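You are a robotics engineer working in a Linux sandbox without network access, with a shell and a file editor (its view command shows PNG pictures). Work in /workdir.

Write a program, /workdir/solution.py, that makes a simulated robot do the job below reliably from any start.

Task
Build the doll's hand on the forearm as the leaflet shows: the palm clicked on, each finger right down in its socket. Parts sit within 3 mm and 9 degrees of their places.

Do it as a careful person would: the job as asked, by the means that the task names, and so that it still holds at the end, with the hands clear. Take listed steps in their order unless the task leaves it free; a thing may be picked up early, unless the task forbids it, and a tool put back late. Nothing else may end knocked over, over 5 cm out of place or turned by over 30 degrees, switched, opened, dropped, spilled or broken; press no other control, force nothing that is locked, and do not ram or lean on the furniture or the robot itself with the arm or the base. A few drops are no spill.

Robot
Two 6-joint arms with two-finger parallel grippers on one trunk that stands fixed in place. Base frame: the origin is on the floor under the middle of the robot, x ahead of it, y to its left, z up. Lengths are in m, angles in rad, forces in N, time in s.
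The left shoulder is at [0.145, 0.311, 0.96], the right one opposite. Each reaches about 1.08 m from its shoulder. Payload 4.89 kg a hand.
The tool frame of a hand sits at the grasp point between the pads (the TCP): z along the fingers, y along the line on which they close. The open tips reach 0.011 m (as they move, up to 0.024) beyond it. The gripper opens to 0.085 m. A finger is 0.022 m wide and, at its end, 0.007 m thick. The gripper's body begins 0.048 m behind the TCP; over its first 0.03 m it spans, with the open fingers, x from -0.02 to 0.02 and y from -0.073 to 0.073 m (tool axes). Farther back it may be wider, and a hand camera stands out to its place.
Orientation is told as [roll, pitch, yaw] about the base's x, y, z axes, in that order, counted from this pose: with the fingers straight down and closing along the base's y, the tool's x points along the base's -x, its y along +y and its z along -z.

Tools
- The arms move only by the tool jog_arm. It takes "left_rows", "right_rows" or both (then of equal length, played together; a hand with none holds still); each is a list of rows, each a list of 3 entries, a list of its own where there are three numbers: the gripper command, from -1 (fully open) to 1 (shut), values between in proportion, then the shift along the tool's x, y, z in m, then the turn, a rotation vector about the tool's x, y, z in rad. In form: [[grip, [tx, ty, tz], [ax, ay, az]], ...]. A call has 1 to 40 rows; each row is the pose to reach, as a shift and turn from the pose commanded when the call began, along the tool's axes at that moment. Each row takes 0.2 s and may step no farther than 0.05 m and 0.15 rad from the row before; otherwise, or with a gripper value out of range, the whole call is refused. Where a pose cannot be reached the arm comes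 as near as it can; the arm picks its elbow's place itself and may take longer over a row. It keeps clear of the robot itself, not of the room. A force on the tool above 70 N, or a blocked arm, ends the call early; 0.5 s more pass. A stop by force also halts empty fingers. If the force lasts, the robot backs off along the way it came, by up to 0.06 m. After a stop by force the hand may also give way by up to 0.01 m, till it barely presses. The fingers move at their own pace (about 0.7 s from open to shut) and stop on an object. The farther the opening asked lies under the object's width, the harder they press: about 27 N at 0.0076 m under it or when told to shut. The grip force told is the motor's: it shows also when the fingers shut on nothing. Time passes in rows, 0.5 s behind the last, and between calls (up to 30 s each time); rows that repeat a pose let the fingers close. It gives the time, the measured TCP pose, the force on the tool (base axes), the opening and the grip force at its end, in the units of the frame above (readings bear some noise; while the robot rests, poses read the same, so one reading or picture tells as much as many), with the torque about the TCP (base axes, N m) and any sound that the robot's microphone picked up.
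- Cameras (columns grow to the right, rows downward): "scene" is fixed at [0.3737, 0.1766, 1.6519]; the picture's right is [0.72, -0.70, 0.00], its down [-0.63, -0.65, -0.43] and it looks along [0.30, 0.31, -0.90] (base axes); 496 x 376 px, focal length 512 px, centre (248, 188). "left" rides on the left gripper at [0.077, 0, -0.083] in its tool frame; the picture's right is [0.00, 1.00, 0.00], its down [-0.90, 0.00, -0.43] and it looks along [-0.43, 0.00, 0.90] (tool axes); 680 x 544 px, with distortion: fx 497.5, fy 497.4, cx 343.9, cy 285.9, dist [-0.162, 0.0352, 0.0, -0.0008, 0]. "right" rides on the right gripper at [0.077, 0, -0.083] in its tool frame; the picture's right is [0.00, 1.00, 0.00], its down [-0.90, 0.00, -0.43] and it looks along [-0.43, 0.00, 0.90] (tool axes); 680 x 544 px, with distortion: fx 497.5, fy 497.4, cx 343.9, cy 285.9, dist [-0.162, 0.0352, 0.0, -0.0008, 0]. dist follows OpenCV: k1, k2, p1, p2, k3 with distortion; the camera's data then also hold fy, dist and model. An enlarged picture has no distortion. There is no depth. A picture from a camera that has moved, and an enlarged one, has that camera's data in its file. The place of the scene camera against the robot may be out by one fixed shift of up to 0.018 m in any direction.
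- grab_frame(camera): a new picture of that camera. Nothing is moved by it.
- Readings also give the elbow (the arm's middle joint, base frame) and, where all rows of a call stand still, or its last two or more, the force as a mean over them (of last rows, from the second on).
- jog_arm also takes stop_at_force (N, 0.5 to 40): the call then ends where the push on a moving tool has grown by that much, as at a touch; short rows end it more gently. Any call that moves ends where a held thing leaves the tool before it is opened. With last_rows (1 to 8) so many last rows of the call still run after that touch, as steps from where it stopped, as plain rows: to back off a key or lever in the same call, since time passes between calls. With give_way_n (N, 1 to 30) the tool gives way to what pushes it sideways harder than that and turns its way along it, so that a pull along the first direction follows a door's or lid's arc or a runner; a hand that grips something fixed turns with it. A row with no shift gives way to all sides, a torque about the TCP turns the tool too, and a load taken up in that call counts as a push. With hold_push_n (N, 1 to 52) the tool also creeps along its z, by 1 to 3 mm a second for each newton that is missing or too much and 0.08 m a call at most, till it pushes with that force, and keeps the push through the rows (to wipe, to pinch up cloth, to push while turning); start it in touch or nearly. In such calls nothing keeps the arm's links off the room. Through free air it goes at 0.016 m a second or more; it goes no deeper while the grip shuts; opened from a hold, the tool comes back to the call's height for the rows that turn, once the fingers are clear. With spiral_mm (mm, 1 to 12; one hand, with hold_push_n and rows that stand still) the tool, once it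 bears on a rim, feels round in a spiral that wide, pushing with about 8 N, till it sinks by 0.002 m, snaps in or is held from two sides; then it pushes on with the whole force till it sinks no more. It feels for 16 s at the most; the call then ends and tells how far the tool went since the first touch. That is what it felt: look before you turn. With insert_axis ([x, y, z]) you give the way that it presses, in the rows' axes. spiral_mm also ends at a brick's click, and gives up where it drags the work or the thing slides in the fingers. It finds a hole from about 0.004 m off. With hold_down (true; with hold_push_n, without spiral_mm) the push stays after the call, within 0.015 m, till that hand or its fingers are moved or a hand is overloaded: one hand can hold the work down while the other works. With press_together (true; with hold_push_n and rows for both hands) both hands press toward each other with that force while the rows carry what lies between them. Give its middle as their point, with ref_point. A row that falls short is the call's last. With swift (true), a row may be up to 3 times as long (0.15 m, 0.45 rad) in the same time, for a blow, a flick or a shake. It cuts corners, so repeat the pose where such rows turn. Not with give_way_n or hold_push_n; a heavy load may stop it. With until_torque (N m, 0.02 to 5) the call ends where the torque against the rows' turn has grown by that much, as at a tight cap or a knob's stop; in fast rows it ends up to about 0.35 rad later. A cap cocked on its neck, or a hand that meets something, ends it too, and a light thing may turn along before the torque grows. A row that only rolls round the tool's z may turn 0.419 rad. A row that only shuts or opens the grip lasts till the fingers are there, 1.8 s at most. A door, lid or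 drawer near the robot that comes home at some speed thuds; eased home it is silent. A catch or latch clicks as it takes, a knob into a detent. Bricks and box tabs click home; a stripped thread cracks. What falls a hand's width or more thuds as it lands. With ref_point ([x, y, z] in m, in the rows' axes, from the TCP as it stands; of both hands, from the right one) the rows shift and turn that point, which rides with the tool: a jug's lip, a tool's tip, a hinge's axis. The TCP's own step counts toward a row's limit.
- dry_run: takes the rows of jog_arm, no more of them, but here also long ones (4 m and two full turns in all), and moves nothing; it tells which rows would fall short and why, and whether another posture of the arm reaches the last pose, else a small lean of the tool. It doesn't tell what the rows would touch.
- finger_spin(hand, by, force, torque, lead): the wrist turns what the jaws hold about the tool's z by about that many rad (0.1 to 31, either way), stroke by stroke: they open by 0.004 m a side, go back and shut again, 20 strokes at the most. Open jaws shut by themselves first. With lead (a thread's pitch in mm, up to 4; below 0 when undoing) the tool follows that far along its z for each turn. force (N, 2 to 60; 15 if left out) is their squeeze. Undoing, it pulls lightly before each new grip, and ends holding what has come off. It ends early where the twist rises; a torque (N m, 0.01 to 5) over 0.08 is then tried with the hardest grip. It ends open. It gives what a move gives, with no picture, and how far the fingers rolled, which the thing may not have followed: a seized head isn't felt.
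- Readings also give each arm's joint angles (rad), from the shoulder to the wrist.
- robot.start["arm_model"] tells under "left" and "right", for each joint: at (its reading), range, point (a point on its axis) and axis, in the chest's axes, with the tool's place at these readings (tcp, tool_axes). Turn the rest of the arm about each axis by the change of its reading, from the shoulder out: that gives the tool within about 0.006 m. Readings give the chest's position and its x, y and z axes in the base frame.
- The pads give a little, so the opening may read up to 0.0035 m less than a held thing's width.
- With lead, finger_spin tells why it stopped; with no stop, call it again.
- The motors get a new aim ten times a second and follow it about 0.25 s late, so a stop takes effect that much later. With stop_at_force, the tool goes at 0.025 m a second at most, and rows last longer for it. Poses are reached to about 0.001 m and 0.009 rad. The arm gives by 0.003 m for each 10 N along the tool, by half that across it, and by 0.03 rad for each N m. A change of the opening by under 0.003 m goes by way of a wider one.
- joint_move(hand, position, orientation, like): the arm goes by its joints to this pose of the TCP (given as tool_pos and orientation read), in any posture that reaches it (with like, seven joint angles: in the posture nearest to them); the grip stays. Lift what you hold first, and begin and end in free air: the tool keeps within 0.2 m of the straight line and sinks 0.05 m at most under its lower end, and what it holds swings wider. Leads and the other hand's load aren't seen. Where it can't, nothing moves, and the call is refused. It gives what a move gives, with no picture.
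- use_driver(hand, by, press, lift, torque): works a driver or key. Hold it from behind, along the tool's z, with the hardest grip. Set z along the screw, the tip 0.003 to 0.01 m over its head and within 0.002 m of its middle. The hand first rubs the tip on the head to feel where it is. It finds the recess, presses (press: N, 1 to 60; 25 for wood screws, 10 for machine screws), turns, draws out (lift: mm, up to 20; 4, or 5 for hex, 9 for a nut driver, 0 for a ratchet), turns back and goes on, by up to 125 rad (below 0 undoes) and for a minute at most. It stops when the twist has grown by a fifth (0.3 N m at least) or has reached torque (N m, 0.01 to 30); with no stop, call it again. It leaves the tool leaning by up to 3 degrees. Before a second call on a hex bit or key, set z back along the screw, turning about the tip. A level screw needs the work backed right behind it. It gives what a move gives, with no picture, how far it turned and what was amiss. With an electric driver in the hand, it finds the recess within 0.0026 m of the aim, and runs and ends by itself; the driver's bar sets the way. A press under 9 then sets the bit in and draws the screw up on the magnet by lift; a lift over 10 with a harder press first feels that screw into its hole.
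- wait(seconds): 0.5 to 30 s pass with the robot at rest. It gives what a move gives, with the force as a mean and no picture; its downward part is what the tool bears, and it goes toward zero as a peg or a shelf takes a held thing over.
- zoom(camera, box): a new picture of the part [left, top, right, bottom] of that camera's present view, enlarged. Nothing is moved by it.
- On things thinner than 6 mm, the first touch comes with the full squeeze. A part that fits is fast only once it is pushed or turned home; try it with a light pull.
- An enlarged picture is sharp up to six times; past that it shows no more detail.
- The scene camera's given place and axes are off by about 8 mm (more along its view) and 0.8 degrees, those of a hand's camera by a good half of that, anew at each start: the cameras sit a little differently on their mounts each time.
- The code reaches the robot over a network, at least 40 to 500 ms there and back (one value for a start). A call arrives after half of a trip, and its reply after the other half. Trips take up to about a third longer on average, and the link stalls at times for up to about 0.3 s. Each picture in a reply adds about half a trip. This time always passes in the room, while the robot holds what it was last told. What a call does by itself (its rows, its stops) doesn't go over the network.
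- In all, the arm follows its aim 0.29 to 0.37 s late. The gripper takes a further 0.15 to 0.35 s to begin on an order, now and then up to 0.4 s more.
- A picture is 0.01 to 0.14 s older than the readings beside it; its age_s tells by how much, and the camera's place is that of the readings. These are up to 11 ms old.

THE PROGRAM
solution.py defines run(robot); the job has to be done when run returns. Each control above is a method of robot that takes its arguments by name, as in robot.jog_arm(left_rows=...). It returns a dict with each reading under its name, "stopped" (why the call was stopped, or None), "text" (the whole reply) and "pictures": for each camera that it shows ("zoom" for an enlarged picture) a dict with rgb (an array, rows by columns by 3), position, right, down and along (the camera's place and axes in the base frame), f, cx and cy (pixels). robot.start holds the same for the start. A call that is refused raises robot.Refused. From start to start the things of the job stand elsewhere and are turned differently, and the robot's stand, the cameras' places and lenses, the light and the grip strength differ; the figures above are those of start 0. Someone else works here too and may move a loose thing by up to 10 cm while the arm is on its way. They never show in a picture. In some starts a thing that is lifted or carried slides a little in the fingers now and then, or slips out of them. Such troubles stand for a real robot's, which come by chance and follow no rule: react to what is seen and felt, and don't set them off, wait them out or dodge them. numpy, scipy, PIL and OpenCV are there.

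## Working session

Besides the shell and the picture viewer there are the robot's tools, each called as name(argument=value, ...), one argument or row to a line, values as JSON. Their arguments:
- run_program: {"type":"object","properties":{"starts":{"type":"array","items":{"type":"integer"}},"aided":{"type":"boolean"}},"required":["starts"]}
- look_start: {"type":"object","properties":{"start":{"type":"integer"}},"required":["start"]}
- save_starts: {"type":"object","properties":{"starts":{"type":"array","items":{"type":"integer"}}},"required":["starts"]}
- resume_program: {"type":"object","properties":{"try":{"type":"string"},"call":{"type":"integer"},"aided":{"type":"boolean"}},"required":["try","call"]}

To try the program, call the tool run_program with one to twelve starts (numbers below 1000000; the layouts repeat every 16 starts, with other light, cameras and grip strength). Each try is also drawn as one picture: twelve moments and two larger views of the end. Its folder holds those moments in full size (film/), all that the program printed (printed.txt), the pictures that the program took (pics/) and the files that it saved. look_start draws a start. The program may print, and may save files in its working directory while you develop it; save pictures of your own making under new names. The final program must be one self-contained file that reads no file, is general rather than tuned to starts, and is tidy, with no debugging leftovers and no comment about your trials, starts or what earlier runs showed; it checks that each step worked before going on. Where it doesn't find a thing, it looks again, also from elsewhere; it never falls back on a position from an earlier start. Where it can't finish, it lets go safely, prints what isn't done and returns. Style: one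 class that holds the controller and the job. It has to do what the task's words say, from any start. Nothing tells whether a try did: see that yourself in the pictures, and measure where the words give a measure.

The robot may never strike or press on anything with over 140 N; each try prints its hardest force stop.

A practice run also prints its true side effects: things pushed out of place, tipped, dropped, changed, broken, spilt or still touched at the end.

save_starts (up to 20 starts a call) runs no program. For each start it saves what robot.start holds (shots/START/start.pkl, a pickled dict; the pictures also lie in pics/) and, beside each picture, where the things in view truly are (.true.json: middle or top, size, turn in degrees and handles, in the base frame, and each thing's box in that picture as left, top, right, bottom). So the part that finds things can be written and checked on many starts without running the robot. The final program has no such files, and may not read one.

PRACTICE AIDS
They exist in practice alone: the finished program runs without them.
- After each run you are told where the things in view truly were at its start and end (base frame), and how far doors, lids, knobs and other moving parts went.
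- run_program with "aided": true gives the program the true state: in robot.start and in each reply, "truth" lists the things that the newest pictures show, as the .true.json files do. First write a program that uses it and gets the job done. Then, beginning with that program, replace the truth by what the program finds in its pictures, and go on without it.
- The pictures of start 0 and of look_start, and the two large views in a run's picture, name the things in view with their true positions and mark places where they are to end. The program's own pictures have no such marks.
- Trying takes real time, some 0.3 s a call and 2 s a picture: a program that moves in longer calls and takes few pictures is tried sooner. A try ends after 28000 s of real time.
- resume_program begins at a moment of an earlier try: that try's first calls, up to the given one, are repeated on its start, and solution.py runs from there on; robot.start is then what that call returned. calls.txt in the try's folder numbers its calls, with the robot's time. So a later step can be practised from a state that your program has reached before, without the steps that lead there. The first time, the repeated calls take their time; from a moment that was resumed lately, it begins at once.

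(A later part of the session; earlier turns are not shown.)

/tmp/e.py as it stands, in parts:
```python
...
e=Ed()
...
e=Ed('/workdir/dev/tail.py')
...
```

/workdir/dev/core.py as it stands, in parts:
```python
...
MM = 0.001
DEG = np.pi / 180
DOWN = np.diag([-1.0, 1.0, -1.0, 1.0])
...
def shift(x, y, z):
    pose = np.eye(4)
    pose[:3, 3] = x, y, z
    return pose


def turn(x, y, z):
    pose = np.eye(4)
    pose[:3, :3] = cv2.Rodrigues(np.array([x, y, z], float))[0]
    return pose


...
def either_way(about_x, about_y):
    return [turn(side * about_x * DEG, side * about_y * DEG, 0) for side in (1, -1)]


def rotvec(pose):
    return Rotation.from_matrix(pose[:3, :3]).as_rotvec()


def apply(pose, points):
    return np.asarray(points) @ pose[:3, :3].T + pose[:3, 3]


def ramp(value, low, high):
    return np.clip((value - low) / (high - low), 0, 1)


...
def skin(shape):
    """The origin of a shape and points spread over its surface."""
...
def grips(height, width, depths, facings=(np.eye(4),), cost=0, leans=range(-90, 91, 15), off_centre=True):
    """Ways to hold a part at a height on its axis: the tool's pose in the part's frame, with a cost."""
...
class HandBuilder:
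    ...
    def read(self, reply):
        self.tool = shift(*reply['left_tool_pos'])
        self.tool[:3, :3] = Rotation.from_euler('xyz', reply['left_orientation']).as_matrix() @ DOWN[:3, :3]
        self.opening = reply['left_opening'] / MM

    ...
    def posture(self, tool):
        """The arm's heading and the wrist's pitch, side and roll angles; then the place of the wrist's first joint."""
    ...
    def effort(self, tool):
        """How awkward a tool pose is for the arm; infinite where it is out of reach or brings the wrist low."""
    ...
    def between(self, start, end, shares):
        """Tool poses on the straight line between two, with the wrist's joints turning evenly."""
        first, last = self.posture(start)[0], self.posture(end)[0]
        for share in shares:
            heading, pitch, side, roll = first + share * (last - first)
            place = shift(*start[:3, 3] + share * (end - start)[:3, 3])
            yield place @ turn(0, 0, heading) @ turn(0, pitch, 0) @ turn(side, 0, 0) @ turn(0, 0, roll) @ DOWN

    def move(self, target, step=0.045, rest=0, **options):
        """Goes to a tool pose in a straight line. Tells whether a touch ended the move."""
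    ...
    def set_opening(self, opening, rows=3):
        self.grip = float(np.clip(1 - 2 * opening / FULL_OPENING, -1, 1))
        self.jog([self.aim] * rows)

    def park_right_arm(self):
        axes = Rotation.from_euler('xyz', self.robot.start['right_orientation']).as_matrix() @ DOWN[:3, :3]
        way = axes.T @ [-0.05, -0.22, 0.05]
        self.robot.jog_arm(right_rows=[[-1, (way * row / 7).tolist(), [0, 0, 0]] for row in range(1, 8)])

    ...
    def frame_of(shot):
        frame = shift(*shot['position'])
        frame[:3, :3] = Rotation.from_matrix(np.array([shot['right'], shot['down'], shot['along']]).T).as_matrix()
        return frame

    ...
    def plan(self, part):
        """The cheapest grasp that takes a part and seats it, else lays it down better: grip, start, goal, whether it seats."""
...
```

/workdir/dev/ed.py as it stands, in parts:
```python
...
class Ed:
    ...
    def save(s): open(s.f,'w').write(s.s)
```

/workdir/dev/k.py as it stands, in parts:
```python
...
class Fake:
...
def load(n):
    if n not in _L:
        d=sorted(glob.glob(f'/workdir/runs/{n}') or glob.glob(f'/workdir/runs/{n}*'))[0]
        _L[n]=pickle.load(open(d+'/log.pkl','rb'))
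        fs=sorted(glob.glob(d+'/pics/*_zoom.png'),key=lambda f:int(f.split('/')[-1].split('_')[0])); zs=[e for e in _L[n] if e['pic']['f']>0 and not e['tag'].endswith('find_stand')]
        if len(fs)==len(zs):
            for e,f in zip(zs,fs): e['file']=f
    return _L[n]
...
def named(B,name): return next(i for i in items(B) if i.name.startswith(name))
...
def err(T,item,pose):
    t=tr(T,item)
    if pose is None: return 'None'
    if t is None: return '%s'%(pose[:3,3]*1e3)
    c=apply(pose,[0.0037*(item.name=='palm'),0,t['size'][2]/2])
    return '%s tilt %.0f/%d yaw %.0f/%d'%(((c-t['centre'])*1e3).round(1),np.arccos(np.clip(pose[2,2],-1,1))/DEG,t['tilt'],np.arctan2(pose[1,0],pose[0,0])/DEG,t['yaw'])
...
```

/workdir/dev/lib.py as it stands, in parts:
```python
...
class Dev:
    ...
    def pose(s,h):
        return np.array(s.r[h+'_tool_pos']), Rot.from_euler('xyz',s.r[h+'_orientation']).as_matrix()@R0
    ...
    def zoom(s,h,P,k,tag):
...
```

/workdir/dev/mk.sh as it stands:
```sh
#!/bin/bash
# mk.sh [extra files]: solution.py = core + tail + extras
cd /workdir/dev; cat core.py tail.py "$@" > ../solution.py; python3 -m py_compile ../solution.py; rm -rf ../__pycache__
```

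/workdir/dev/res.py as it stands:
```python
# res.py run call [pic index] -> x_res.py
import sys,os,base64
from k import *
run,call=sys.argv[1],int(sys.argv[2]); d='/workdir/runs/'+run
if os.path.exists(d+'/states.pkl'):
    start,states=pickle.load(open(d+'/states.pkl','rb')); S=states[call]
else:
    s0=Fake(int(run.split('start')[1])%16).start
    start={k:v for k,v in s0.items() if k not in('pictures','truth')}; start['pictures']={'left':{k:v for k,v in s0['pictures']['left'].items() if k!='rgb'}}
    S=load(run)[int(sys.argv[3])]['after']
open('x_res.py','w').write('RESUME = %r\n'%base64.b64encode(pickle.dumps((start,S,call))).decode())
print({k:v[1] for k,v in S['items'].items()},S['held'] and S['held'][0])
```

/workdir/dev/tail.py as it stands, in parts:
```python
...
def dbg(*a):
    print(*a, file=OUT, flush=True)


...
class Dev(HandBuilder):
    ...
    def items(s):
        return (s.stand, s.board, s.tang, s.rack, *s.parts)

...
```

View /workdir/runs/019_start34/film.png

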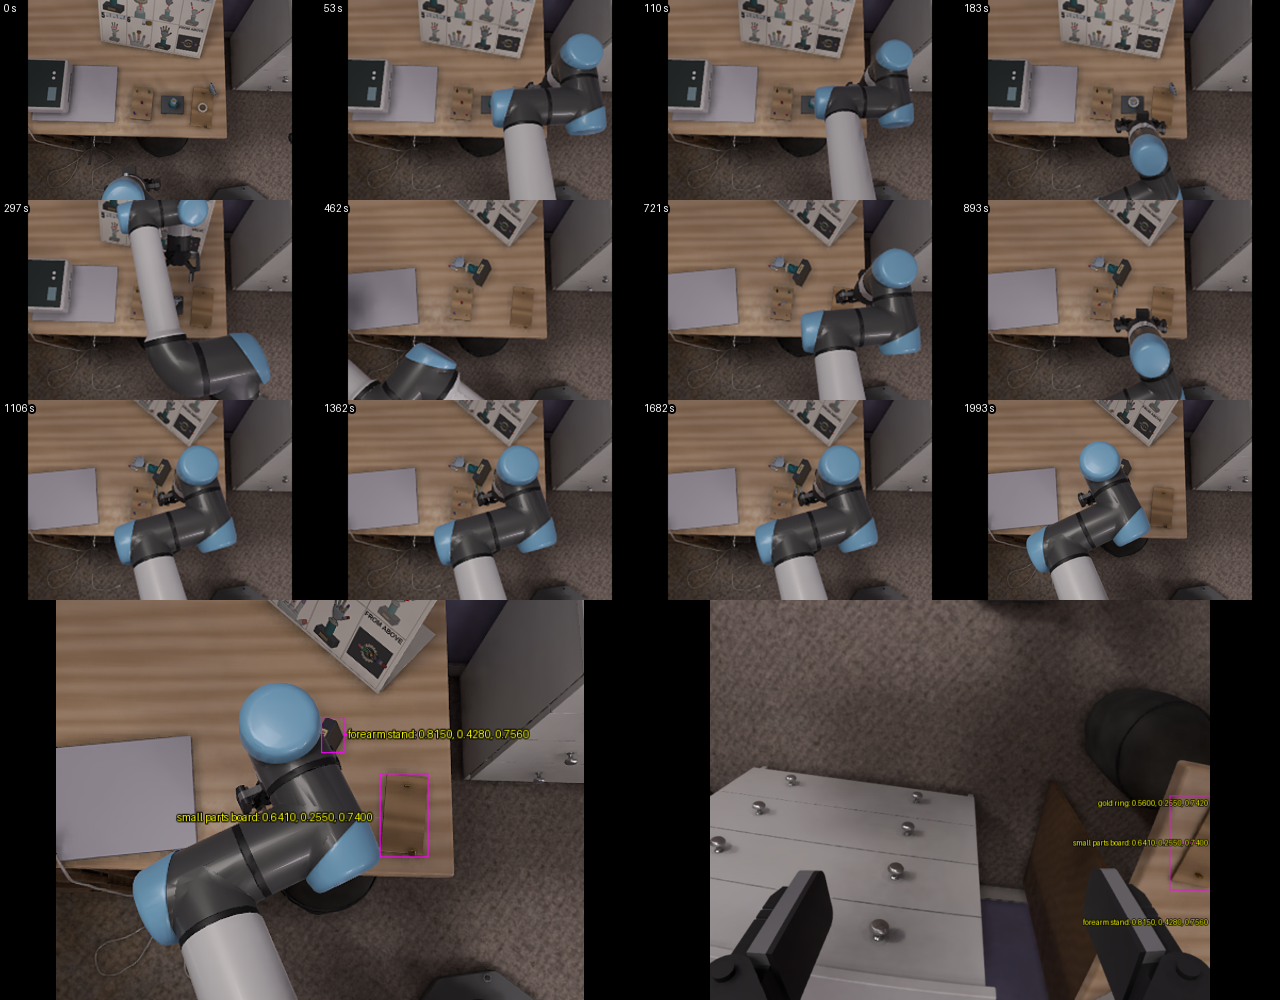

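```bash
cd /workdir/dev; python3 - <<'E'
import pickle, numpy as np
np.set_printoptions(suppress=True,precision=4,linewidth=170)
s=pickle.load(open('/workdir/shots/0/start.pkl','rb'))
for k,v in s['arm_model']['left'].items(): print(k,np.array(v))
E
python3 res.py 019_start34 166
cat > x_dry.py <<'E'


def dry(B, poses):
    steps = [inv(B.aim) @ p for p in poses]
    r = B.robot.robot.dry_run(left_rows=[[-1, s[:3, 3].tolist(), rotvec(s).tolist()] for s in steps])
    return r


def MAIN(B):
    print(B.posture(B.aim))
    r = dry(B, [shift(0, 0, z) @ B.aim for z in (0.02, 0.04, 0.06, 0.1, 0.15)])
    print({k: v for k, v in r.items() if k not in ('truth', 'pictures')})
    r = dry(B, [B.aim @ shift(0, 0, z) for z in (0.02, 0.04, 0.06)])
    print(r['text'])
    r = dry(B, [B.aim @ shift(0, 0, z) for z in (-0.02, -0.04, -0.06, -0.1)])
    print(r['text'])
E
./mk.sh x_res.py x_dry.py; sed -n 160,170p ../runs/019_start34/calls.txt | cut -c1-400
```

```text
at [-0.6599 -0.2679  0.      2.1874  1.9193  1.5708 -0.6603]
range [[-2.9671  2.9671]
 [-1.6581  1.9548]
 [ 0.      0.    ]
 [ 0.0349  2.8623]
 [-1.1519  4.7648]
 [-2.9671  2.9671]
 [-3.0543  3.0543]]
point [[ 0.06    0.42    0.    ]
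 [ 0.1446  0.311   0.    ]
 [ 0.1446  0.311   0.    ]
 [-0.0246  0.3455  0.4098]
 [ 0.2665  0.5713  0.2759]
 [ 0.3443  0.471   0.2759]
 [ 0.4233  0.5323  0.1759]]
axis [[ 0.      0.     -1.    ]
 [-0.613   0.7901  0.    ]
 [ 0.      0.      0.    ]
 [-0.613   0.7901  0.    ]
 [ 0.613  -0.7901  0.    ]
 [ 0.7901  0.613   0.    ]
 [ 0.0001  0.      1.    ]]
slides [False False False False False False False]
tcp [0.4233 0.5323 0.0339]
tool_axes [[-1.      0.0004  0.0001]
 [ 0.0004  1.      0.    ]
 [-0.0001  0.     -1.    ]]
{'stand': False, 'board': False, 'tang': False, 'rack': False, 'cuff': np.True_, 'palm': np.True_, 'pink finger': False, 'red finger': False, 'green finger': False, 'yellow finger': False, 'purple finger': False, 'ring': False} None
160 416.1 s jog_arm
161 419.0 s jog_arm
162 419.5 s zoom
163 421.5 s jog_arm
164 428.2 s jog_arm
165 430.7 s jog_arm
166 433.1 s jog_arm
167 435.9 s jog_arm
168 441.6 s jog_arm
169 443.7 s jog_arm
170 445.4 s jog_arm
```

resume_program(
  try="runs/019_start34",
  call=166,
  aided=true,
)

```text
start 34: the program ran to its end; ended at 426 s after 3 calls; force stops 0; side effects: none; picture: runs/020_start34/film.png
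truly, at the start (base frame, m): forearm stand middle [0.662, 0.373, 0.783], turned -99.0 degrees; lace cuff middle [0.637, 0.256, 0.743], turned -104.0 degrees; purple-tipped finger middle [0.646, 0.525, 0.761], turned -103.0 degrees; pink-tipped finger middle [0.636, 0.478, 0.758], turned -103.0 degrees; red-tipped thumb middle [0.685, 0.491, 0.757], turned -103.0 degrees; yellow-tipped finger middle [0.734, 0.505, 0.764], turned -103.0 degrees; green-tipped finger middle [0.723, 0.458, 0.762], turned -103.0 degrees; gold ring middle [0.56, 0.255, 0.742], turned 32.0 degrees; doll palm middle [0.7, 0.207, 0.762], turned -165.0 degrees; finger rack middle [0.685, 0.491, 0.74], turned -103.0 degrees; small parts board middle [0.641, 0.255, 0.74], turned -104.0 degrees
truly, at the end (base frame, m): forearm stand middle [0.662, 0.373, 0.783], turned -99.0 degrees; lace cuff middle [0.66, 0.374, 0.819], turned -176.0 degrees; purple-tipped finger middle [0.646, 0.524, 0.761], turned -103.0 degrees; pink-tipped finger middle [0.73, 0.366, 0.734], turned 44.0 degrees; red-tipped thumb middle [0.685, 0.491, 0.757], turned -103.0 degrees; yellow-tipped finger middle [0.734, 0.505, 0.764], turned -103.0 degrees; green-tipped finger middle [0.723, 0.458, 0.762], turned -103.0 degrees; gold ring middle [0.56, 0.255, 0.742], turned 32.0 degrees; doll palm middle [0.699, 0.206, 0.762], turned -165.0 degrees; small parts board middle [0.641, 0.255, 0.74], turned -104.0 degrees; finger rack middle [0.685, 0.491, 0.74], turned -103.0 degrees; hand leaflet middle [1.001, 0.402, 0.863], turned -108.0 degrees
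(array([-0.3, -0.3,  1.2,  1.4]), (np.float64(0.46424791337414784), np.float64(-0.04766625093046148)))
{'stopped': None, 'text': "left hand would fall short: row 1, 2, 3, 4, 5 (row 1: the arm would meet the robot's body; short by 0.02 m and 0.0 rad; no clear posture reaches the last pose from here; it does with the tool turned by [-0.017, -0.087, -0.244] rad about the base axes)", 'left hand would fall short': "row 1, 2, 3, 4, 5 (row 1: the arm would meet the robot's body; short by 0.02 m and 0.0 rad; no clear posture reaches the last pose from here; it does with the tool turned by [-0.017, -0.087, -0.244] rad about the base axes)"}
every row is in reach
left hand would fall short: row 1, 2, 3, 4 (row 1: the arm would meet the robot's body; short by 0.02 m and 0.0 rad; another posture of the arm reaches the last pose)
calls 166 pictures 0 t 423 cpu 2
```

```bash
cd /workdir/dev; cat > x_dry.py <<'E'


def dry(B, poses):
    steps = [inv(B.aim) @ p for p in poses]
    return B.robot.robot.dry_run(left_rows=[[-1, s[:3, 3].tolist(), rotvec(s).tolist()] for s in steps])


def MAIN(B):
    import re
    B.park_right_arm()
    rng = np.random.default_rng(1)
    data = []
    for place in ([0.66, 0.37, 0.95], [0.55, 0.55, 0.92], [0.8, 0.3, 0.9]):
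        h = B.posture(shift(*place) @ DOWN)[0][0]
        B.move(shift(*place) @ turn(0, 0, h) @ DOWN, rest=2)
        for k in range(130):
            pitch, side, roll = rng.uniform(-1.7, 1.0), rng.uniform(-1.4, 1.4) if k % 3 == 0 else rng.uniform(0.6, 1.4), rng.uniform(-2.8, 2.8)
            p = np.array(place) + rng.uniform(-0.1, 0.1, 3)
            tool = shift(*p) @ DOWN
            for _ in range(6):
                tool = shift(*p) @ turn(0, 0, B.posture(tool)[0][0]) @ turn(0, pitch, 0) @ turn(side, 0, 0) @ turn(0, 0, roll) @ DOWN
            poses = list(B.between(B.aim, tool, np.linspace(0.3, 1, 20)))
            try:
                data.append((poses, dry(B, poses)['text']))
            except B.robot.Refused as e:
                pass
    pickle.dump((B.shoulder, data), open('dry.pkl', 'wb'))
E
./mk.sh x_dry.py
```

```text
(no output)
```

run_program(
  starts=[34],
)

```text
start 34: the program ran to its end; ended at 217 s after 394 calls; force stops 0; side effects: none; picture: runs/021_start34/film.png
truly, at the start (base frame, m): forearm stand middle [0.662, 0.373, 0.783], turned -99.0 degrees; lace cuff middle [0.637, 0.256, 0.743], turned -104.0 degrees; purple-tipped finger middle [0.646, 0.525, 0.761], turned -103.0 degrees; pink-tipped finger middle [0.636, 0.478, 0.758], turned -103.0 degrees; red-tipped thumb middle [0.685, 0.491, 0.757], turned -103.0 degrees; yellow-tipped finger middle [0.734, 0.505, 0.764], turned -103.0 degrees; green-tipped finger middle [0.723, 0.458, 0.762], turned -103.0 degrees; gold ring middle [0.56, 0.255, 0.742], turned 32.0 degrees; doll palm middle [0.7, 0.207, 0.762], turned -165.0 degrees; finger rack middle [0.685, 0.491, 0.74], turned -103.0 degrees; small parts board middle [0.641, 0.255, 0.74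], turned -104.0 degrees
truly, at the end (base frame, m): forearm stand middle [0.662, 0.373, 0.783], turned -99.0 degrees; lace cuff middle [0.637, 0.256, 0.743], turned -104.0 degrees; purple-tipped finger middle [0.646, 0.525, 0.761], turned -103.0 degrees; pink-tipped finger middle [0.636, 0.478, 0.758], turned -103.0 degrees; red-tipped thumb middle [0.685, 0.491, 0.757], turned -103.0 degrees; yellow-tipped finger middle [0.734, 0.505, 0.764], turned -103.0 degrees; green-tipped finger middle [0.723, 0.458, 0.762], turned -103.0 degrees; gold ring middle [0.56, 0.255, 0.742], turned 32.0 degrees; doll palm middle [0.7, 0.207, 0.762], turned -165.0 degrees; small parts board middle [0.641, 0.255, 0.74], turned -104.0 degrees; hand leaflet middle [1.001, 0.402, 0.863], turned -108.0 degrees; finger rack middle [0.685, 0.491, 0.74], turned -103.0 degrees
calls 4 pictures 0 t 149 cpu 4
```

```bash
cd /workdir/dev; cat > d1.py <<'E'
from k import *
import collections
sh,data=pickle.load(open('/workdir/runs/021_start34/dry.pkl','rb'))
B=HandBuilder(Fake()); B.shoulder=sh; B.bench=0.73
c=collections.Counter(re.sub(r'[-\d.]+','#',re.sub(r'row [\d, ]+\(','(',t))[:110] for _,t in data)
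for k,v in c.most_common(): print(v,k)
def forearm(tool):
    (h,pitch,side,roll),(out,up)=B.posture(tool)
    s=np.hypot(out,up); a=np.arctan2(up,out)+np.arccos(np.clip((0.425**2+s*s-0.392**2)/(2*0.425*s),-1,1))
    F=shift(*B.shoulder)@turn(0,0,h)
    return apply(F,[0.425*np.cos(a),-0.007,0.425*np.sin(a)]),apply(F,[out,-0.007,up])
def seg(P,a,b):
    t=np.clip((P-a)@(b-a)/((b-a)@(b-a)),0,1); return norm(P-a-t[:,None]*(b-a),axis=1)
pts={'cam':np.array([[77,0,-90]])*MM,'cam2':np.array([[90,0,-100]])*MM,'body':np.array([[0,0,z] for z in range(-140,-40,10)])*MM,'fing':np.array([[0,y,z] for y in(-55,55) for z in(-60,-30,0)])*MM}
rows=[]
for poses,t in data:
    m=re.search(r'row (\d+): ([^;]*)',t)
    if m and 'body' in m[2]:
        i=int(m[1])-1; p=poses[i]; a,b=forearm(p)
        ang=B.posture(p)[0]/DEG
        rows.append((ang[1:],[seg(apply(p,v),a,b).min()*1e3 for v in pts.values()]))
rows.sort(key=lambda r:r[0][1])
for a,d in rows[::max(1,len(rows)//45)]: print(a.round(),np.round(d))
E
python3 d1.py
```

```text
314 every row is in reach
54 left hand would fall short: (row #: the arm would meet the robot's body; short by # m and # rad; no clear post
10 left hand would fall short: (row #: joint # at its end (# is at the shoulder); short by # m and # rad; another
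8 left hand would fall short: (row #: joint # at its end (# is at the shoulder); short by # m and # rad; no clea
4 left hand would fall short: (row #: the arm would meet the robot's body; short by # m and # rad; another postu
[  -5.   57. -114.] [139. 142. 121. 102.]
[   9.   57. -136.] [162. 168. 121. 102.]
[   1.   58. -138.] [164. 171. 120. 102.]
[  25.   58. -120.] [146. 150. 120.  99.]
[-80.  58. -14.] [68. 57. 77. 87.]
[ -15.   58. -137.] [163. 170. 120. 101.]
[ 2. 59. 78.] [170. 177. 119. 103.]
[ -10.   59. -104.] [127. 128. 119. 101.]
[26. 59. 33.] [121. 121. 119. 103.]
[-2. 60. 63.] [154. 159. 119.  97.]
[ -33.   60. -127.] [153. 158. 118.  97.]
[ -11.   60. -113.] [137. 140. 118.  97.]
[ -23.   60. -116.] [140. 143. 118.  96.]
[28. 60. 45.] [133. 135. 118.  98.]
[  45.   60. -118.] [143. 147. 118.  96.]
[ -17.   61. -102.] [125. 126. 118.  99.]
[-49.  61.  80.] [167. 174. 117. 100.]
[  14.   61. -145.] [169. 177. 117. 101.]
[-9. 61. 87.] [173. 181. 117. 103.]
[-51.  61.  59.] [146. 151. 117.  95.]
[-20.  61.  46.] [132. 134. 117.  97.]
[33. 61. 38.] [123. 124. 117.  99.]
[-91.  62. -55.] [40. 34. 52. 67.]
[-45.  62.  66.] [153. 159. 117.  95.]
[-63.  62.  59.] [145. 150. 117.  94.]
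[46. 62. 67.] [153. 159. 116.  94.]
[ -50.   62. -105.] [124. 121. 116.  96.]
[-12.  62. -94.] [114. 114. 116. 101.]
[-21.  62.  93.] [175. 184. 116. 104.]
[ -8.  62. -96.] [117. 118. 116.  99.]
[-21.  62. -99.] [120. 121. 116.  98.]
[34. 63. 31.] [111. 112. 116. 101.]
[-88.  63.  49.] [132. 135. 109.  93.]
[49. 63. 66.] [150. 156. 115.  93.]
[38. 63. 30.] [109. 109. 115. 101.]
[29. 63. 51.] [134. 137. 115.  93.]
[-62.  63.  52.] [135. 139. 115.  93.]
[-15.  64. -93.] [113. 114. 115.  98.]
[ 25.  64. -99.] [121. 123. 115.  95.]
[ 14.  65. -94.] [114. 115. 114.  96.]
[ -69.   65. -106.] [ 99.  90. 109.  92.]
[  42.   65. -101.] [123. 126. 114.  93.]
[-20.  66. -88.] [107. 107. 113.  98.]
[30. 67. 99.] [172. 181. 112.  99.]
[-83.  67. 141.] [182. 192.  99. 124.]
[ 25.  68. -94.] [115. 117. 111.  91.]
[-78.  68.  15.] [ 80.  76. 104.  98.]
[34. 69. 25.] [ 90.  89. 110. 100.]
[-28.  69. -81.] [ 99.  97. 110.  96.]
[53. 70. 93.] [163. 171. 109.  91.]
[-45.  71. -83.] [ 99.  94. 108.  92.]
[-75.  71. -90.] [51. 40. 83. 87.]
[-75.  72.  13.] [ 70.  65. 100.  94.]
[-20.  74. -74.] [ 92.  89. 106.  92.]
[ 13.  74. -73.] [ 93.  93. 106.  92.]
[-12.  75. 119.] [173. 183. 105.  99.]
[-49.  76. -71.] [ 77.  68. 104.  90.]
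[-71.  77. -72.] [50. 37. 93. 89.]
```

```bash
cd /workdir/dev; cat > x_prof.py <<'E'


def MAIN(B):
    B.park_right_arm()
    sc = B.robot.start['pictures']['scene']
    eye, along = np.array(sc['position']), np.array(sc['along'])
    p = eye + 0.5 * along
    h = B.posture(shift(*p) @ DOWN)[0][0]
    z = np.array([np.cos(h + 0.3), np.sin(h + 0.3), 0]); z -= along * (z @ along); z /= norm(z)
    out = []
    for name, x in (('side', -along), ('back', np.cross(z, along))):
        tool = shift(*p)
        tool[:3, :3] = np.array([x, np.cross(z, x), z]).T
        print(B.posture(tool))
        B.move(shift(0, 0, 0.1) @ B.aim if name == 'side' else B.aim)
        B.move(tool, rest=2)
        for op in ((0, 15, 60) if name == 'side' else (15,)):
            B.set_opening(op, 6)
            r = B.robot.robot.zoom(camera='scene', box=[248 - 62, 188 - 47, 248 + 62, 188 + 47])['pictures']['zoom']
            out.append((name, B.opening, B.tool, r))
    pickle.dump(out, open('prof.pkl', 'wb'))
E
./mk.sh x_prof.py
```

```text
(no output)
```

run_program(
  starts=[34],
  aided=true,
)

```text
start 34: the program ran to its end; ended at 40 s after 14 calls; force stops 0; side effects: none; picture: runs/022_start34/film.png
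truly, at the start (base frame, m): forearm stand middle [0.662, 0.373, 0.783], turned -99.0 degrees; lace cuff middle [0.637, 0.256, 0.743], turned -104.0 degrees; purple-tipped finger middle [0.646, 0.525, 0.761], turned -103.0 degrees; pink-tipped finger middle [0.636, 0.478, 0.758], turned -103.0 degrees; red-tipped thumb middle [0.685, 0.491, 0.757], turned -103.0 degrees; yellow-tipped finger middle [0.734, 0.505, 0.764], turned -103.0 degrees; green-tipped finger middle [0.723, 0.458, 0.762], turned -103.0 degrees; gold ring middle [0.56, 0.255, 0.742], turned 32.0 degrees; doll palm middle [0.7, 0.207, 0.762], turned -165.0 degrees; finger rack middle [0.685, 0.491, 0.74], turned -103.0 degrees; small parts board middle [0.641, 0.255, 0.74], turned -104.0 degrees
truly, at the end (base frame, m): forearm stand middle [0.662, 0.373, 0.783], turned -99.0 degrees; lace cuff middle [0.637, 0.256, 0.743], turned -104.0 degrees; purple-tipped finger middle [0.646, 0.525, 0.761], turned -103.0 degrees; pink-tipped finger middle [0.636, 0.478, 0.758], turned -103.0 degrees; red-tipped thumb middle [0.685, 0.491, 0.757], turned -103.0 degrees; yellow-tipped finger middle [0.734, 0.505, 0.764], turned -103.0 degrees; green-tipped finger middle [0.723, 0.458, 0.762], turned -103.0 degrees; gold ring middle [0.56, 0.255, 0.742], turned 32.0 degrees; doll palm middle [0.7, 0.207, 0.762], turned -165.0 degrees
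(array([ 0.1, -1.8,  0.6, -3.1]), (np.float64(0.339569755516178), np.float64(0.16264802821339344)))
(array([ 0.1, -1.8,  0.6, -1.5]), (np.float64(0.339569755516178), np.float64(0.16264802821339344)))
calls 10 pictures 0 t 39 cpu 2
```

```bash
cd /workdir/dev; cat > d2.py <<'E'
from k import *
out=pickle.load(open(glob.glob('/workdir/runs/022*/prof.pkl')[0],'rb'))
ims=[]
for name,op,tool,r in out:
    F=HandBuilder.frame_of(r)
    # rectify to the tool plane, 5 px/mm
    a,b=np.meshgrid(np.arange(-70,70,0.2),np.arange(45,-75,-0.2))
    P=np.stack([0*a,a,b] if name=='side' else [a,0*a,b],-1)*MM
    s=apply(inv(F)@tool,P); px=(r['f']*s[...,:2]/s[...,2:]+[r['cx']-.5,r['cy']-.5]).astype(np.float32)
    im=cv2.remap(r['rgb'],px,None,cv2.INTER_LINEAR); im=(255*(im/255.)**0.55).astype(np.uint8)
    for k in range(0,700,50): im[::3,k]=(0,255,0)
    for k in range(25,600,50): im[k,::3]=(0,255,0)
    ims.append(im); print(name,op)
cv2.imwrite('/workdir/v/a.png',np.vstack([np.hstack(ims[:2]),np.hstack(ims[2:])])[...,::-1])
E
python3 d2.py
```

```text
side 0.0
side 14.8
side 60.4
back 14.7
```

View /workdir/v/a.png

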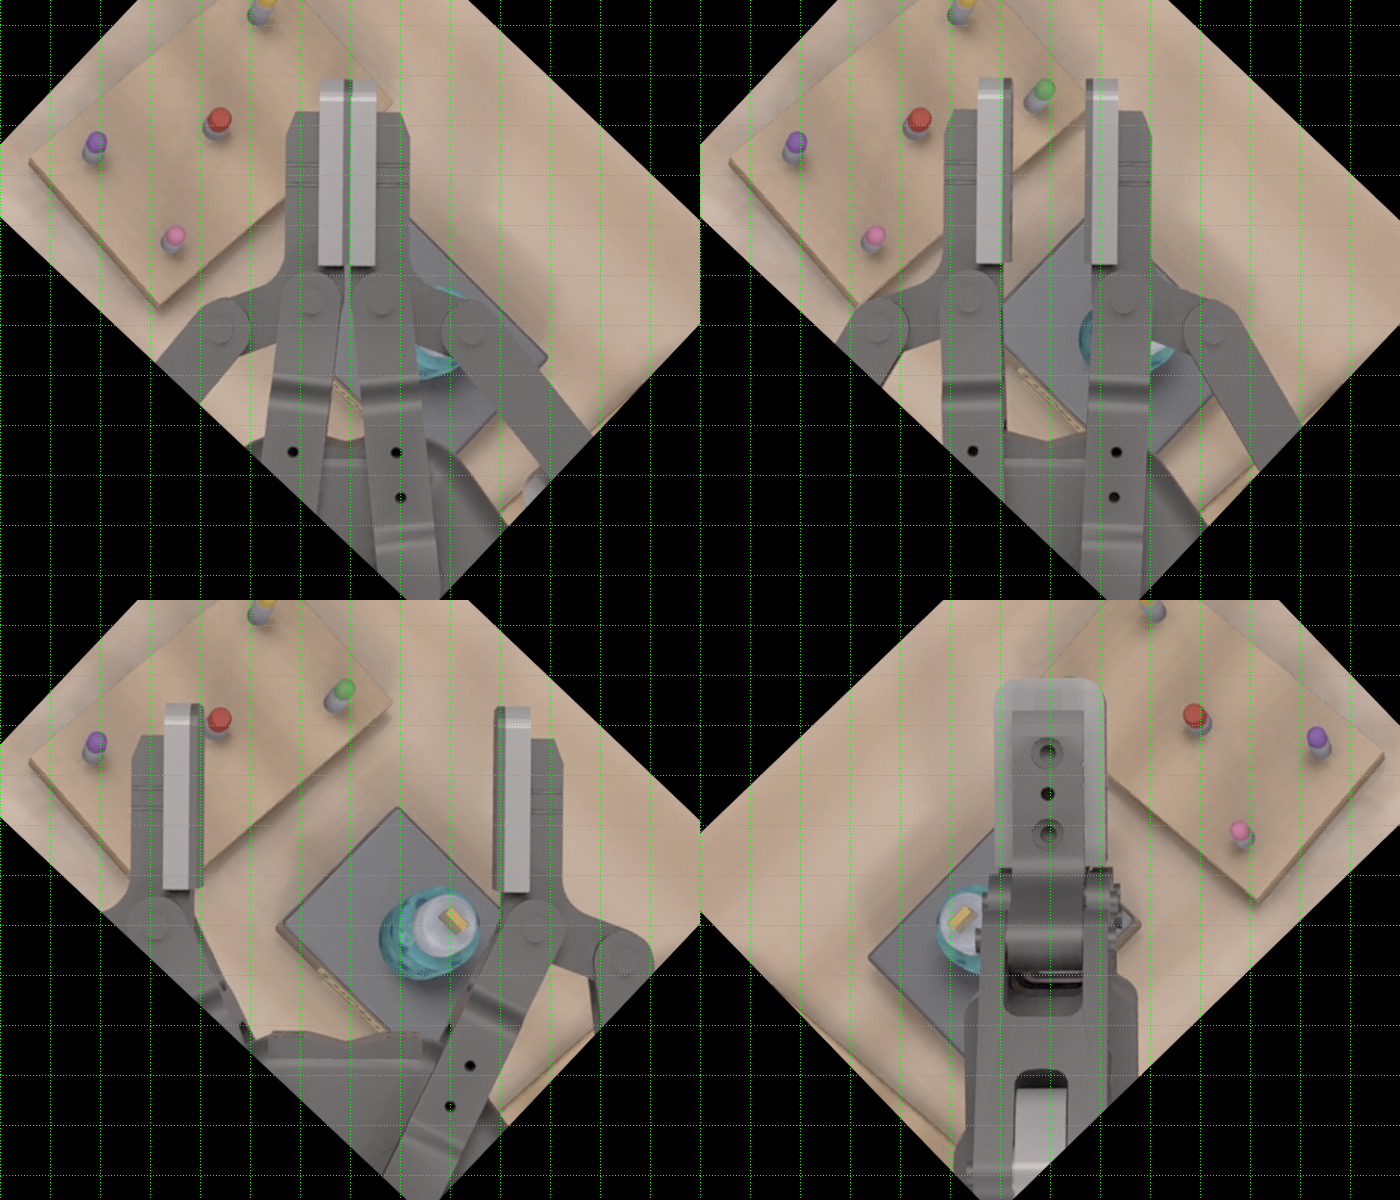

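```bash
cd /workdir/dev; cat > g1.py <<'E'
from k import *
# collect the states at "no room"
cases=[]
for d in sorted(glob.glob('/workdir/runs/019_start*')+glob.glob('/workdir/runs/018_start*')):
    txt=open(d+'/dbg.txt').read().split('\n'); L=load(d.split('/')[-1]); start=pickle.load(open(d+'/states.pkl','rb'))[0]
    last=None; seen=set()
    for l in txt:
        m=re.search(r'PIC\[(\d+)\]',l)
        if m: last=int(m[1])
        m=re.search(r'no room to take the (.*)',l)
        if m and m[1] not in seen:
            seen.add(m[1]); e=L[last]; S=e.get('after',e['before'])
            cases.append((d.split('/')[-1],last,m[1],S,start,e['T']))
pickle.dump(cases,open('cases.pkl','wb'))
for n,i,name,S,start,T in cases:
    I=S['items']; st=inv(I['stand'][0]); p=st@I[name][0]
    B=HandBuilder(Fake()); part=named(B,name)
    rk=I['rack'][0]; bd=I['board'][0]
    print(n,i,name,'origin',(p[:3,3]*1e3).round(),'axis',p[:3,2],'rack',rk is not None and ((st@rk)[:2,3]*1e3).round(),'board',bd is not None and ((st@bd)[:2,3]*1e3).round(),err(T,part,I[name][0]),[k.split()[0] for k,v in I.items() if v[1]])
E
python3 g1.py
```

```text
018_start10 60 ring origin [135. -17.   4.] axis [0.5  0.82 0.27] rack [-110.   62.] board [107. -65.] [125.6 -50.   -6.6] tilt 75/0 yaw 7/-3 ['cuff', 'palm', 'pink', 'red', 'green', 'yellow', 'purple']
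018_start6 11 cuff origin [144. -81.   5.] axis [ 0.36 -0.14  0.92] rack [109. -49.] board False [ 0.5  0.2 -0.6] tilt 23/24 yaw -71/114 []
018_start7 56 ring origin [ 63. -59.   2.] axis [-0.03 -0.62  0.79] rack [-157.   31.] board [92. 25.] [ 0.7 -0.3 -2.1] tilt 38/41 yaw 151/14 ['cuff', 'palm', 'pink', 'red', 'green', 'yellow', 'purple']
018_start8 61 yellow finger origin [-241.   64.    4.] axis [ 0.87 -0.49 -0.02] rack [-136.  -43.] board [83. 57.] [-0.3  0.1 -0.6] tilt 91/90 yaw -54/116 ['cuff', 'palm', 'pink', 'red', 'green']
019_start32 57 red finger origin [-60.  -6.   5.] axis [0.19 0.98 0.  ] rack [-95. -42.] board [137.  15.] [0.6 0.4 0.3] tilt 90/90 yaw -34/-124 ['cuff', 'palm', 'pink']
019_start33 44 pink finger origin [-62.  -8.   4.] axis [ 0.32  0.95 -0.  ] rack [-114.  -44.] board [85. 49.] [ 0.5 -0.4  0.9] tilt 90/90 yaw -52/-142 ['cuff', 'palm']
019_start33 65 red finger origin [-69. -30.   5.] axis [0.54 0.84 0.  ] rack [-112.  -45.] board [85. 49.] [-0.5  0.2  0.8] tilt 90/90 yaw -66/24 ['cuff', 'palm']
019_start33 114 purple finger origin [-48.   9.  15.] axis [-0.05 -0.96 -0.27] rack [-113.  -46.] board [85. 49.] [-0.  -0.7 -0.3] tilt 106/108 yaw -36/93 ['cuff', 'palm', 'green', 'yellow']
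019_start35 41 pink finger origin [-53.  -3.   4.] axis [0.05 1.   0.  ] rack [-105.    0.] board [136.   3.] [-0.3 -0.4  0.3] tilt 90/90 yaw -13/-103 ['cuff', 'palm']
019_start35 62 red finger origin [-45.  65.   4.] axis [-0.51 -0.86  0.07] rack [-104.    0.] board [136.   3.] [0.  0.8 0.4] tilt 86/90 yaw 140/48 ['cuff', 'palm']
019_start35 83 green finger origin [-61.  31.   4.] axis [-0.01 -1.   -0.  ] rack [-105.   -0.] board [136.   2.] [-0.1  0.4  0.4] tilt 90/90 yaw 170/-100 ['cuff', 'palm']
019_start41 53 pink finger origin [-47.  11.  12.] axis [-0.39 -0.89 -0.24] rack [-113.   32.] board [137.   9.] [-0.3 -1.3  4.3] tilt 104/90 yaw -33/-119 ['cuff', 'palm']
019_start41 74 red finger origin [-47.  17.   5.] axis [-0.6  0.8 -0. ] rack [-113.   30.] board [137.  10.] [-0.2  0.1  0.8] tilt 90/90 yaw 27/118 ['cuff', 'palm']
019_start41 103 green finger origin [-49.  48.  21.] axis [-0.33 -0.87 -0.37] rack [-115.   30.] board [137.  10.] [-0.   0.9 -0. ] tilt 112/113 yaw -31/88 ['cuff', 'palm']
019_start41 118 yellow finger origin [-74.  34.   1.] axis [ 0.04  1.   -0.  ] rack [-113.   30.] board [137.  11.] [ 0.   1.7 -2.2] tilt 90/90 yaw -13/-102 ['cuff', 'palm']
019_start43 29 palm origin [ 31. 139.  10.] axis [-0.38  0.93 -0.04] rack [-127.  -21.] board [97. 69.] [-0.  0.  1.] tilt 92/93 yaw 39/39 ['cuff']
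```

```bash
cd /workdir/dev; cp core.py core_019.py; cat ed.py; cat > d3.py <<'E'
from k import *
# wrist poses that were really used, and the camera's distance from the forearm
B=HandBuilder(Fake())
def forearm(tool):
    (h,pitch,side,roll),(out,up)=B.posture(tool)
    s=np.hypot(out,up); a=np.arctan2(up,out)+np.arccos(np.clip((0.425**2+s*s-0.392**2)/(2*0.425*s),-1,1))
    F=shift(*B.shoulder)@turn(0,0,h)
    return apply(F,[0.425*np.cos(a),-0.007,0.425*np.sin(a)]),apply(F,[out,-0.007,up])
def seg(P,a,b):
    t=np.clip((P-a)@(b-a)/((b-a)@(b-a)),0,1); return norm(P-a-t[:,None]*(b-a),axis=1)
R=[]
for d in sorted(glob.glob('/workdir/runs/01[789]_start*')):
    if '019_start34' in d: continue
    start,states=pickle.load(open(d+'/states.pkl','rb')); B.shoulder=np.add(start['chest position'],start['arm_model']['left']['point'][0])
    seen=set()
    for n,S in states.items():
        t=S['aim']; a=B.posture(t)[0]/DEG; c=seg(apply(t,[[0.09,0,-0.1]]),*forearm(t))[0]
        key=tuple((a[1:]/15).round())
        if key not in seen: seen.add(key); R.append((d[-11:],n,S['held'] and S['held'][0],a[1:].round(),round(c*1e3)))
for name,key in (('side+',lambda r:-r[3][1]),('side-',lambda r:r[3][1]),('pitch+',lambda r:-r[3][0]),('pitch-',lambda r:r[3][0]),('cam',lambda r:r[4])):
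    print(name); [print('  ',*r) for r in sorted(R,key=key)[:7]]
E
python3 d3.py
```

```text
import sys
class Ed:
    def __init__(s,f='/workdir/dev/core.py'): s.f=f; s.s=open(f).read()
    def __call__(s,a,b):
        assert s.s.count(a)==1,(s.s.count(a),a)
        s.s=s.s.replace(a,b)
    def between(s,a,b,new):
        assert s.s.count(a)==1,(s.s.count(a),a)
        i=s.s.index(a); j=s.s.index(b,i+1); s.s=s.s[:i]+new+s.s[j:]
    def save(s): open(s.f,'w').write(s.s)
side+
   019_start32 101 palm [ 57.  62. -30.] 41
   019_start32 308 None [ 38.  51. -45.] 59
   018_start13 112 red finger [ 1. 42. 61.] 190
   019_start35 354 None [-41.  42.  27.] 148
   /017_start1 111 red finger [-12.  40.  72.] 205
   /017_start1 116 None [-15.  39.  67.] 203
   019_start35 352 None [-45.  38.  22.] 148
side-
   019_start41 169 None [-73. -39. -10.] 236
   019_start32 370 None [ 46. -31.   1.] 227
   019_start33 193 None [ 22. -30.  51.] 276
   019_start33 306 None [ -3. -30.  96.] 305
   019_start33 310 None [ -4. -30.  98.] 306
   019_start41 162 palm [-72. -30.  -9.] 227
   018_start11 104 None [ -7. -29. 106.] 309
pitch+
   019_start32 101 palm [ 57.  62. -30.] 41
   019_start41 327 None [ 48.  22. -71.] 122
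   019_start41 324 None [ 47.  24. -74.] 119
   019_start32 370 None [ 46. -31.   1.] 227
   019_start32 308 None [ 38.  51. -45.] 59
   019_start35 337 None [ 38.  26. -30.] 107
   019_start41 307 None [ 38. -10. -85.] 191
pitch-
   019_start32 277 None [-84.  25.   9.] 157
   019_start32 407 None [-84.   3. -10.] 175
   019_start32 270 green finger [-83.  19.  10.] 168
   019_start33 267 green finger [-83.   9.   8.] 185
   019_start32 402 purple finger [-81.   6. -10.] 170
   019_start41 448 purple finger [-78.   3. -11.] 174
   /018_start8 186 yellow finger [-75.   1.  -0.] 189
cam
   019_start32 101 palm [ 57.  62. -30.] 41
   019_start32 308 None [ 38.  51. -45.] 59
   019_start35 337 None [ 38.  26. -30.] 107
   019_start35 341 None [ 37.  27. -31.] 109
   019_start41 324 None [ 47.  24. -74.] 119
   019_start41 327 None [ 48.  22. -71.] 122
   /017_start0 9 None [ 10.  17. -58.] 125
```

```bash
cd /workdir/dev; python3 - <<'E'
from ed import Ed
e=Ed()
e("""        ways += grips(height, 2 * r, (7, 3, 1.5), cost=3, leans=[lean for lean in range(-165, 166, 15) if abs(lean) > 30])
""","""        ways += grips(height, 2 * r, (7, 3, 1.5), cost=3, leans=[lean for lean in range(-165, 166, 15) if abs(lean) > 30])
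    ways += grips(length / 2, length, (3,), either_way(90, 0), cost=6, leans=[0])
""")
e.between("    def effort(self, tool):","    def between(",'''    def effort(self, tool):
        """How awkward a tool pose is; infinite out of reach, with the wrist low, or with the hand near its own forearm."""
        if tool[2, 2] > 0.15:
            return np.inf
        (_, pitch, side, roll), (out, up) = self.posture(tool)
        stretch = np.hypot(out, up)
        if (not 0.22 < stretch < 0.8 or not -1.6 < pitch < 0.8 or not -1.1 < side < 0.8 or abs(roll) > 2.8
                or self.shoulder[2] + up < self.bench + 0.08 or side > 0.45 and (abs(roll + 0.6) < 1.1 or pitch < -1.2)):
            return np.inf
        return 1.5 * (pitch ** 2 + side ** 2) + 3 * max(pitch, 0) ** 2 + 0.25 * roll ** 2 + 3 * ramp(stretch, 0.77, 0.8)

''')
e.save()
E
cat > d4.py <<'E'
from k import *
sh,data=pickle.load(open('/workdir/runs/021_start34/dry.pkl','rb'))
B=HandBuilder(Fake()); B.shoulder=sh; B.bench=0.73
def forearm(tool):
    (h,pitch,side,roll),(out,up)=B.posture(tool)
    s=np.hypot(out,up); a=np.arctan2(up,out)+np.arccos(np.clip((0.425**2+s*s-0.392**2)/(2*0.425*s),-1,1))
    F=shift(*B.shoulder)@turn(0,0,h)
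    return apply(F,[0.425*np.cos(a),-0.007,0.425*np.sin(a)]),apply(F,[out,-0.007,up])
def seg(P,a,b):
    t=np.clip((P-a)@(b-a)/((b-a)@(b-a)),0,1); return norm(P-a-t[:,None]*(b-a),axis=1)
for poses,t in data:
    m=re.search(r'row (\d+): ([^;]*)',t)
    if m and B.effort(poses[int(m[1])-1])<np.inf: print(m[2],B.posture(poses[int(m[1])-1]))
# camera clearance map: rows side, columns roll; min over pitch and place
for pitches in ((-1.6,-1.4),(-1.2,-1.0),(-0.8,0,0.8)):
  print('pitch',pitches); print('      ',np.arange(-160,161,20))
  for side in (0,10,20,26,35,46):
    row=[]
    for roll in range(-160,161,20):
        c=[]
        for pitch in pitches:
            for p in ([0.6,0.3,0.85],[0.8,0.2,0.85],[0.55,0.5,0.95]):
                tool=shift(*p)@DOWN
                for _ in range(5): tool=shift(*p)@turn(0,0,B.posture(tool)[0][0])@turn(0,pitch,0)@turn(side*DEG,0,0)@turn(0,0,roll*DEG)@DOWN
                c.append(seg(apply(tool,[[0.09,0,-0.1]]),*forearm(tool))[0])
        row.append(int(min(c)*1e3))
    print('%6d'%side,np.array(row))
E
python3 d4.py
```

```text
joint 4 at its end (1 is at the shoulder) (array([ 0.39, -1.18,  0.27, -1.38]), (np.float64(0.1816706465733337), np.float64(-0.14071601566249892)))
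joint 4 at its end (1 is at the shoulder) (array([ 0.68, -1.34, -0.45,  0.27]), (np.float64(0.1858480129246762), np.float64(-0.12203427459156321)))
pitch (-1.6, -1.4)
       [-160 -140 -120 -100  -80  -60  -40  -20    0   20   40   60   80  100  120  140  160]
     0 [129 113 108 112 120 131 145 163 183 205 224 237 243 239 226 205 179]
    10 [103  88  82  84  90  99 112 131 154 178 199 214 220 216 203 181 155]
    20 [ 91  74  68  69  73  80  92 111 135 160 182 198 206 203 190 169 143]
    26 [ 86  70  63  63  66  72  83 102 126 152 175 192 200 197 185 164 138]
    35 [ 79  63  57  57  58  62  71  90 114 141 165 183 191 190 178 158 131]
    46 [ 70  54  48  48  49  49  56  73  98 125 151 170 180 179 168 149 123]
pitch (-1.2, -1.0)
       [-160 -140 -120 -100  -80  -60  -40  -20    0   20   40   60   80  100  120  140  160]
     0 [205 190 179 169 162 158 160 171 190 212 234 253 266 271 267 256 240]
    10 [190 173 160 148 140 131 133 146 167 191 215 237 253 259 256 245 229]
    20 [177 158 142 130 120 110 111 125 148 173 199 221 239 247 245 235 218]
    26 [169 149 132 119 109 100 100 114 137 163 189 212 230 240 238 228 211]
    35 [157 136 118 104  93  86  84  97 121 148 175 198 217 228 228 218 202]
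    46 [143 120 100  85  74  67  65  76 100 128 156 180 200 212 213 205 189]
pitch (-0.8, 0, 0.8)
       [-160 -140 -120 -100  -80  -60  -40  -20    0   20   40   60   80  100  120  140  160]
     0 [251 230 206 180 155 136 127 134 155 183 213 240 262 277 286 286 280]
    10 [238 216 192 167 141 121 110 115 135 163 194 223 246 263 273 274 268]
    20 [225 203 178 153 129 107  95  97 116 144 175 205 230 248 259 262 256]
    26 [218 196 171 145 121 100  86  88 105 133 164 194 220 239 251 254 248]
    35 [208 186 161 134 109  89  75  74  90 116 147 178 205 226 239 243 237]
    46 [195 172 147 121  96  75  62  59  73  98 128 159 187 209 223 228 224]
```

```bash
cd /workdir/dev; python3 - <<'E'
from ed import Ed
e=Ed()
e.between("    def effort(self, tool):","    def between(",'''    def effort(self, tool):
        """How awkward a tool pose is; infinite out of reach, with the wrist low, or with the hand near its own arm."""
        if tool[2, 2] > 0.15:
            return np.inf
        (heading, pitch, side, roll), (out, up) = self.posture(tool)
        stretch = np.hypot(out, up)
        if not (0.26 < stretch < 0.8 and -1.6 < pitch < 0.8 and -1.1 < side < 0.8 and abs(roll) < 2.8
                and self.shoulder[2] + up > self.bench + 0.08):
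            return np.inf
        slope = np.arctan2(up, out) - np.arccos(stretch / 0.82)
        forearm = np.array([np.cos(slope), 0, np.sin(slope)])
        camera = apply(turn(0, 0, -heading), apply(tool, [0.09, 0, -0.1]) - self.shoulder) - [out, 0, up]
        if norm(camera - min(camera @ forearm, 0) * forearm) < 0.11:
            return np.inf
        return 1.5 * (pitch ** 2 + side ** 2) + 3 * max(pitch, 0) ** 2 + 0.25 * roll ** 2 + 3 * ramp(stretch, 0.77, 0.8)

''')
e.save()
E
cat > g2.py <<'E'
from k import *
def setup(c):
    n,i,name,S,start,T=c
    B=HandBuilder(Fake()); B.shoulder=np.add(start['chest position'],start['arm_model']['left']['point'][0]); B.bench=S['bench']
    for it in items(B):
        it.pose,it.done=S['items'].get(it.name,(None,False))
    return B,named(B,name)
def tryplan(B,part):
    t=time.process_time()
    try: r=B.plan(part)
    except Setback: r=None
    return (f'direct {r[3]} w {r[0].width} gap {(r[0].opening-r[0].width)/2} lw {B.leeway} take {(B.posture(r[1]@r[0].pose)[0]/DEG).round()}' if r else 'NONE')+' %.0fs'%(time.process_time()-t)
def shove(B,slab,d):
    way=B.stand.pose[:3,0]*np.sign((inv(B.stand.pose)@slab.pose)[0,3])*d
    for it in (*B.parts,slab):
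        if it.pose is not None and not it.done and (abs(apply(inv(slab.pose)@it.pose,it.middle)[:2])<slab.skin.max(0)[:2]).all(): it.pose=shift(*way)@it.pose
if __name__=='__main__':
  for c in pickle.load(open('cases.pkl','rb')):
    B,part=setup(c); a=tryplan(B,part); b=''
    if 'NONE' in a and part.kind=='finger':
        p=part.pose; shove(B,B.rack,0.035); part.pose=p; b=tryplan(B,part)
    print(c[:3],a,'|',b)
E
python3 g2.py
```

```text
('018_start10', 60, 'ring') NONE 1s | 
('018_start6', 11, 'cuff') direct True w 38 gap 5.0 lw 0.002 take [-12.   1.   8. -90.] 1s | 
('018_start7', 56, 'ring') direct True w 13.6 gap 5.000000000000001 lw 0.002 take [  7.  -8.  -3. -17.] 0s | 
('018_start8', 61, 'yellow finger') direct False w 8 gap 2.5 lw 0.002 take [18. -0.  7.  8.] 1s | 
('019_start32', 57, 'red finger') NONE 5s | NONE 4s
('019_start33', 44, 'pink finger') NONE 5s | NONE 4s
('019_start33', 65, 'red finger') NONE 4s | NONE 4s
('019_start33', 114, 'purple finger') NONE 6s | NONE 5s
('019_start35', 41, 'pink finger') NONE 5s | NONE 5s
('019_start35', 62, 'red finger') NONE 4s | direct False w 9.4 gap 4.999999999999999 lw 0.002 take [ 10.  12.  14. -49.] 2s
('019_start35', 83, 'green finger') NONE 4s | NONE 5s
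('019_start41', 53, 'pink finger') NONE 5s | NONE 6s
('019_start41', 74, 'red finger') NONE 3s | direct True w 9.4 gap 4.999999999999999 lw 0.002 take [16. 30. -5.  9.] 1s
('019_start41', 103, 'green finger') NONE 7s | direct False w 8 gap 2.5 lw 0.002 take [ 18.  27.  -8. 115.] 3s
('019_start41', 118, 'yellow finger') NONE 4s | direct True w 8 gap 5.0 lw 0.007 take [ 13.  -0.  -0. -26.] 5s
('019_start43', 29, 'palm') NONE 0s | 
```

```bash
cd /workdir/dev; sed -i 's/p = eye + 0.5 \* along/p = eye + 0.6 * along/; s/B.move(tool, rest=2)/B.move(tool @ shift(0, 0, 0.08), rest=2)/; s/((0, 15, 60) if name == .side. else (15,))/((15, 60) if name == "side" else (60,))/; s/box=\[248 - 62, 188 - 47, 248 + 62, 188 + 47\]/box=[248 - 180, 188 - 137, 248 + 180, 188 + 137]/' x_prof.py; ./mk.sh x_prof.py; sed -i 's/022\*/023*/; s/np.arange(-70,70,0.2),np.arange(45,-75,-0.2)/np.arange(-120,120,0.5),np.arange(40,-260,-0.5)/; s/range(0,700,50)/range(0,480,40)/; s/range(25,600,50)/range(0,600,40)/; s/np.vstack(\[np.hstack(ims\[:2\]),np.hstack(ims\[2:\])\])/np.hstack(ims)/' d2.py
```

```text
(no output)
```

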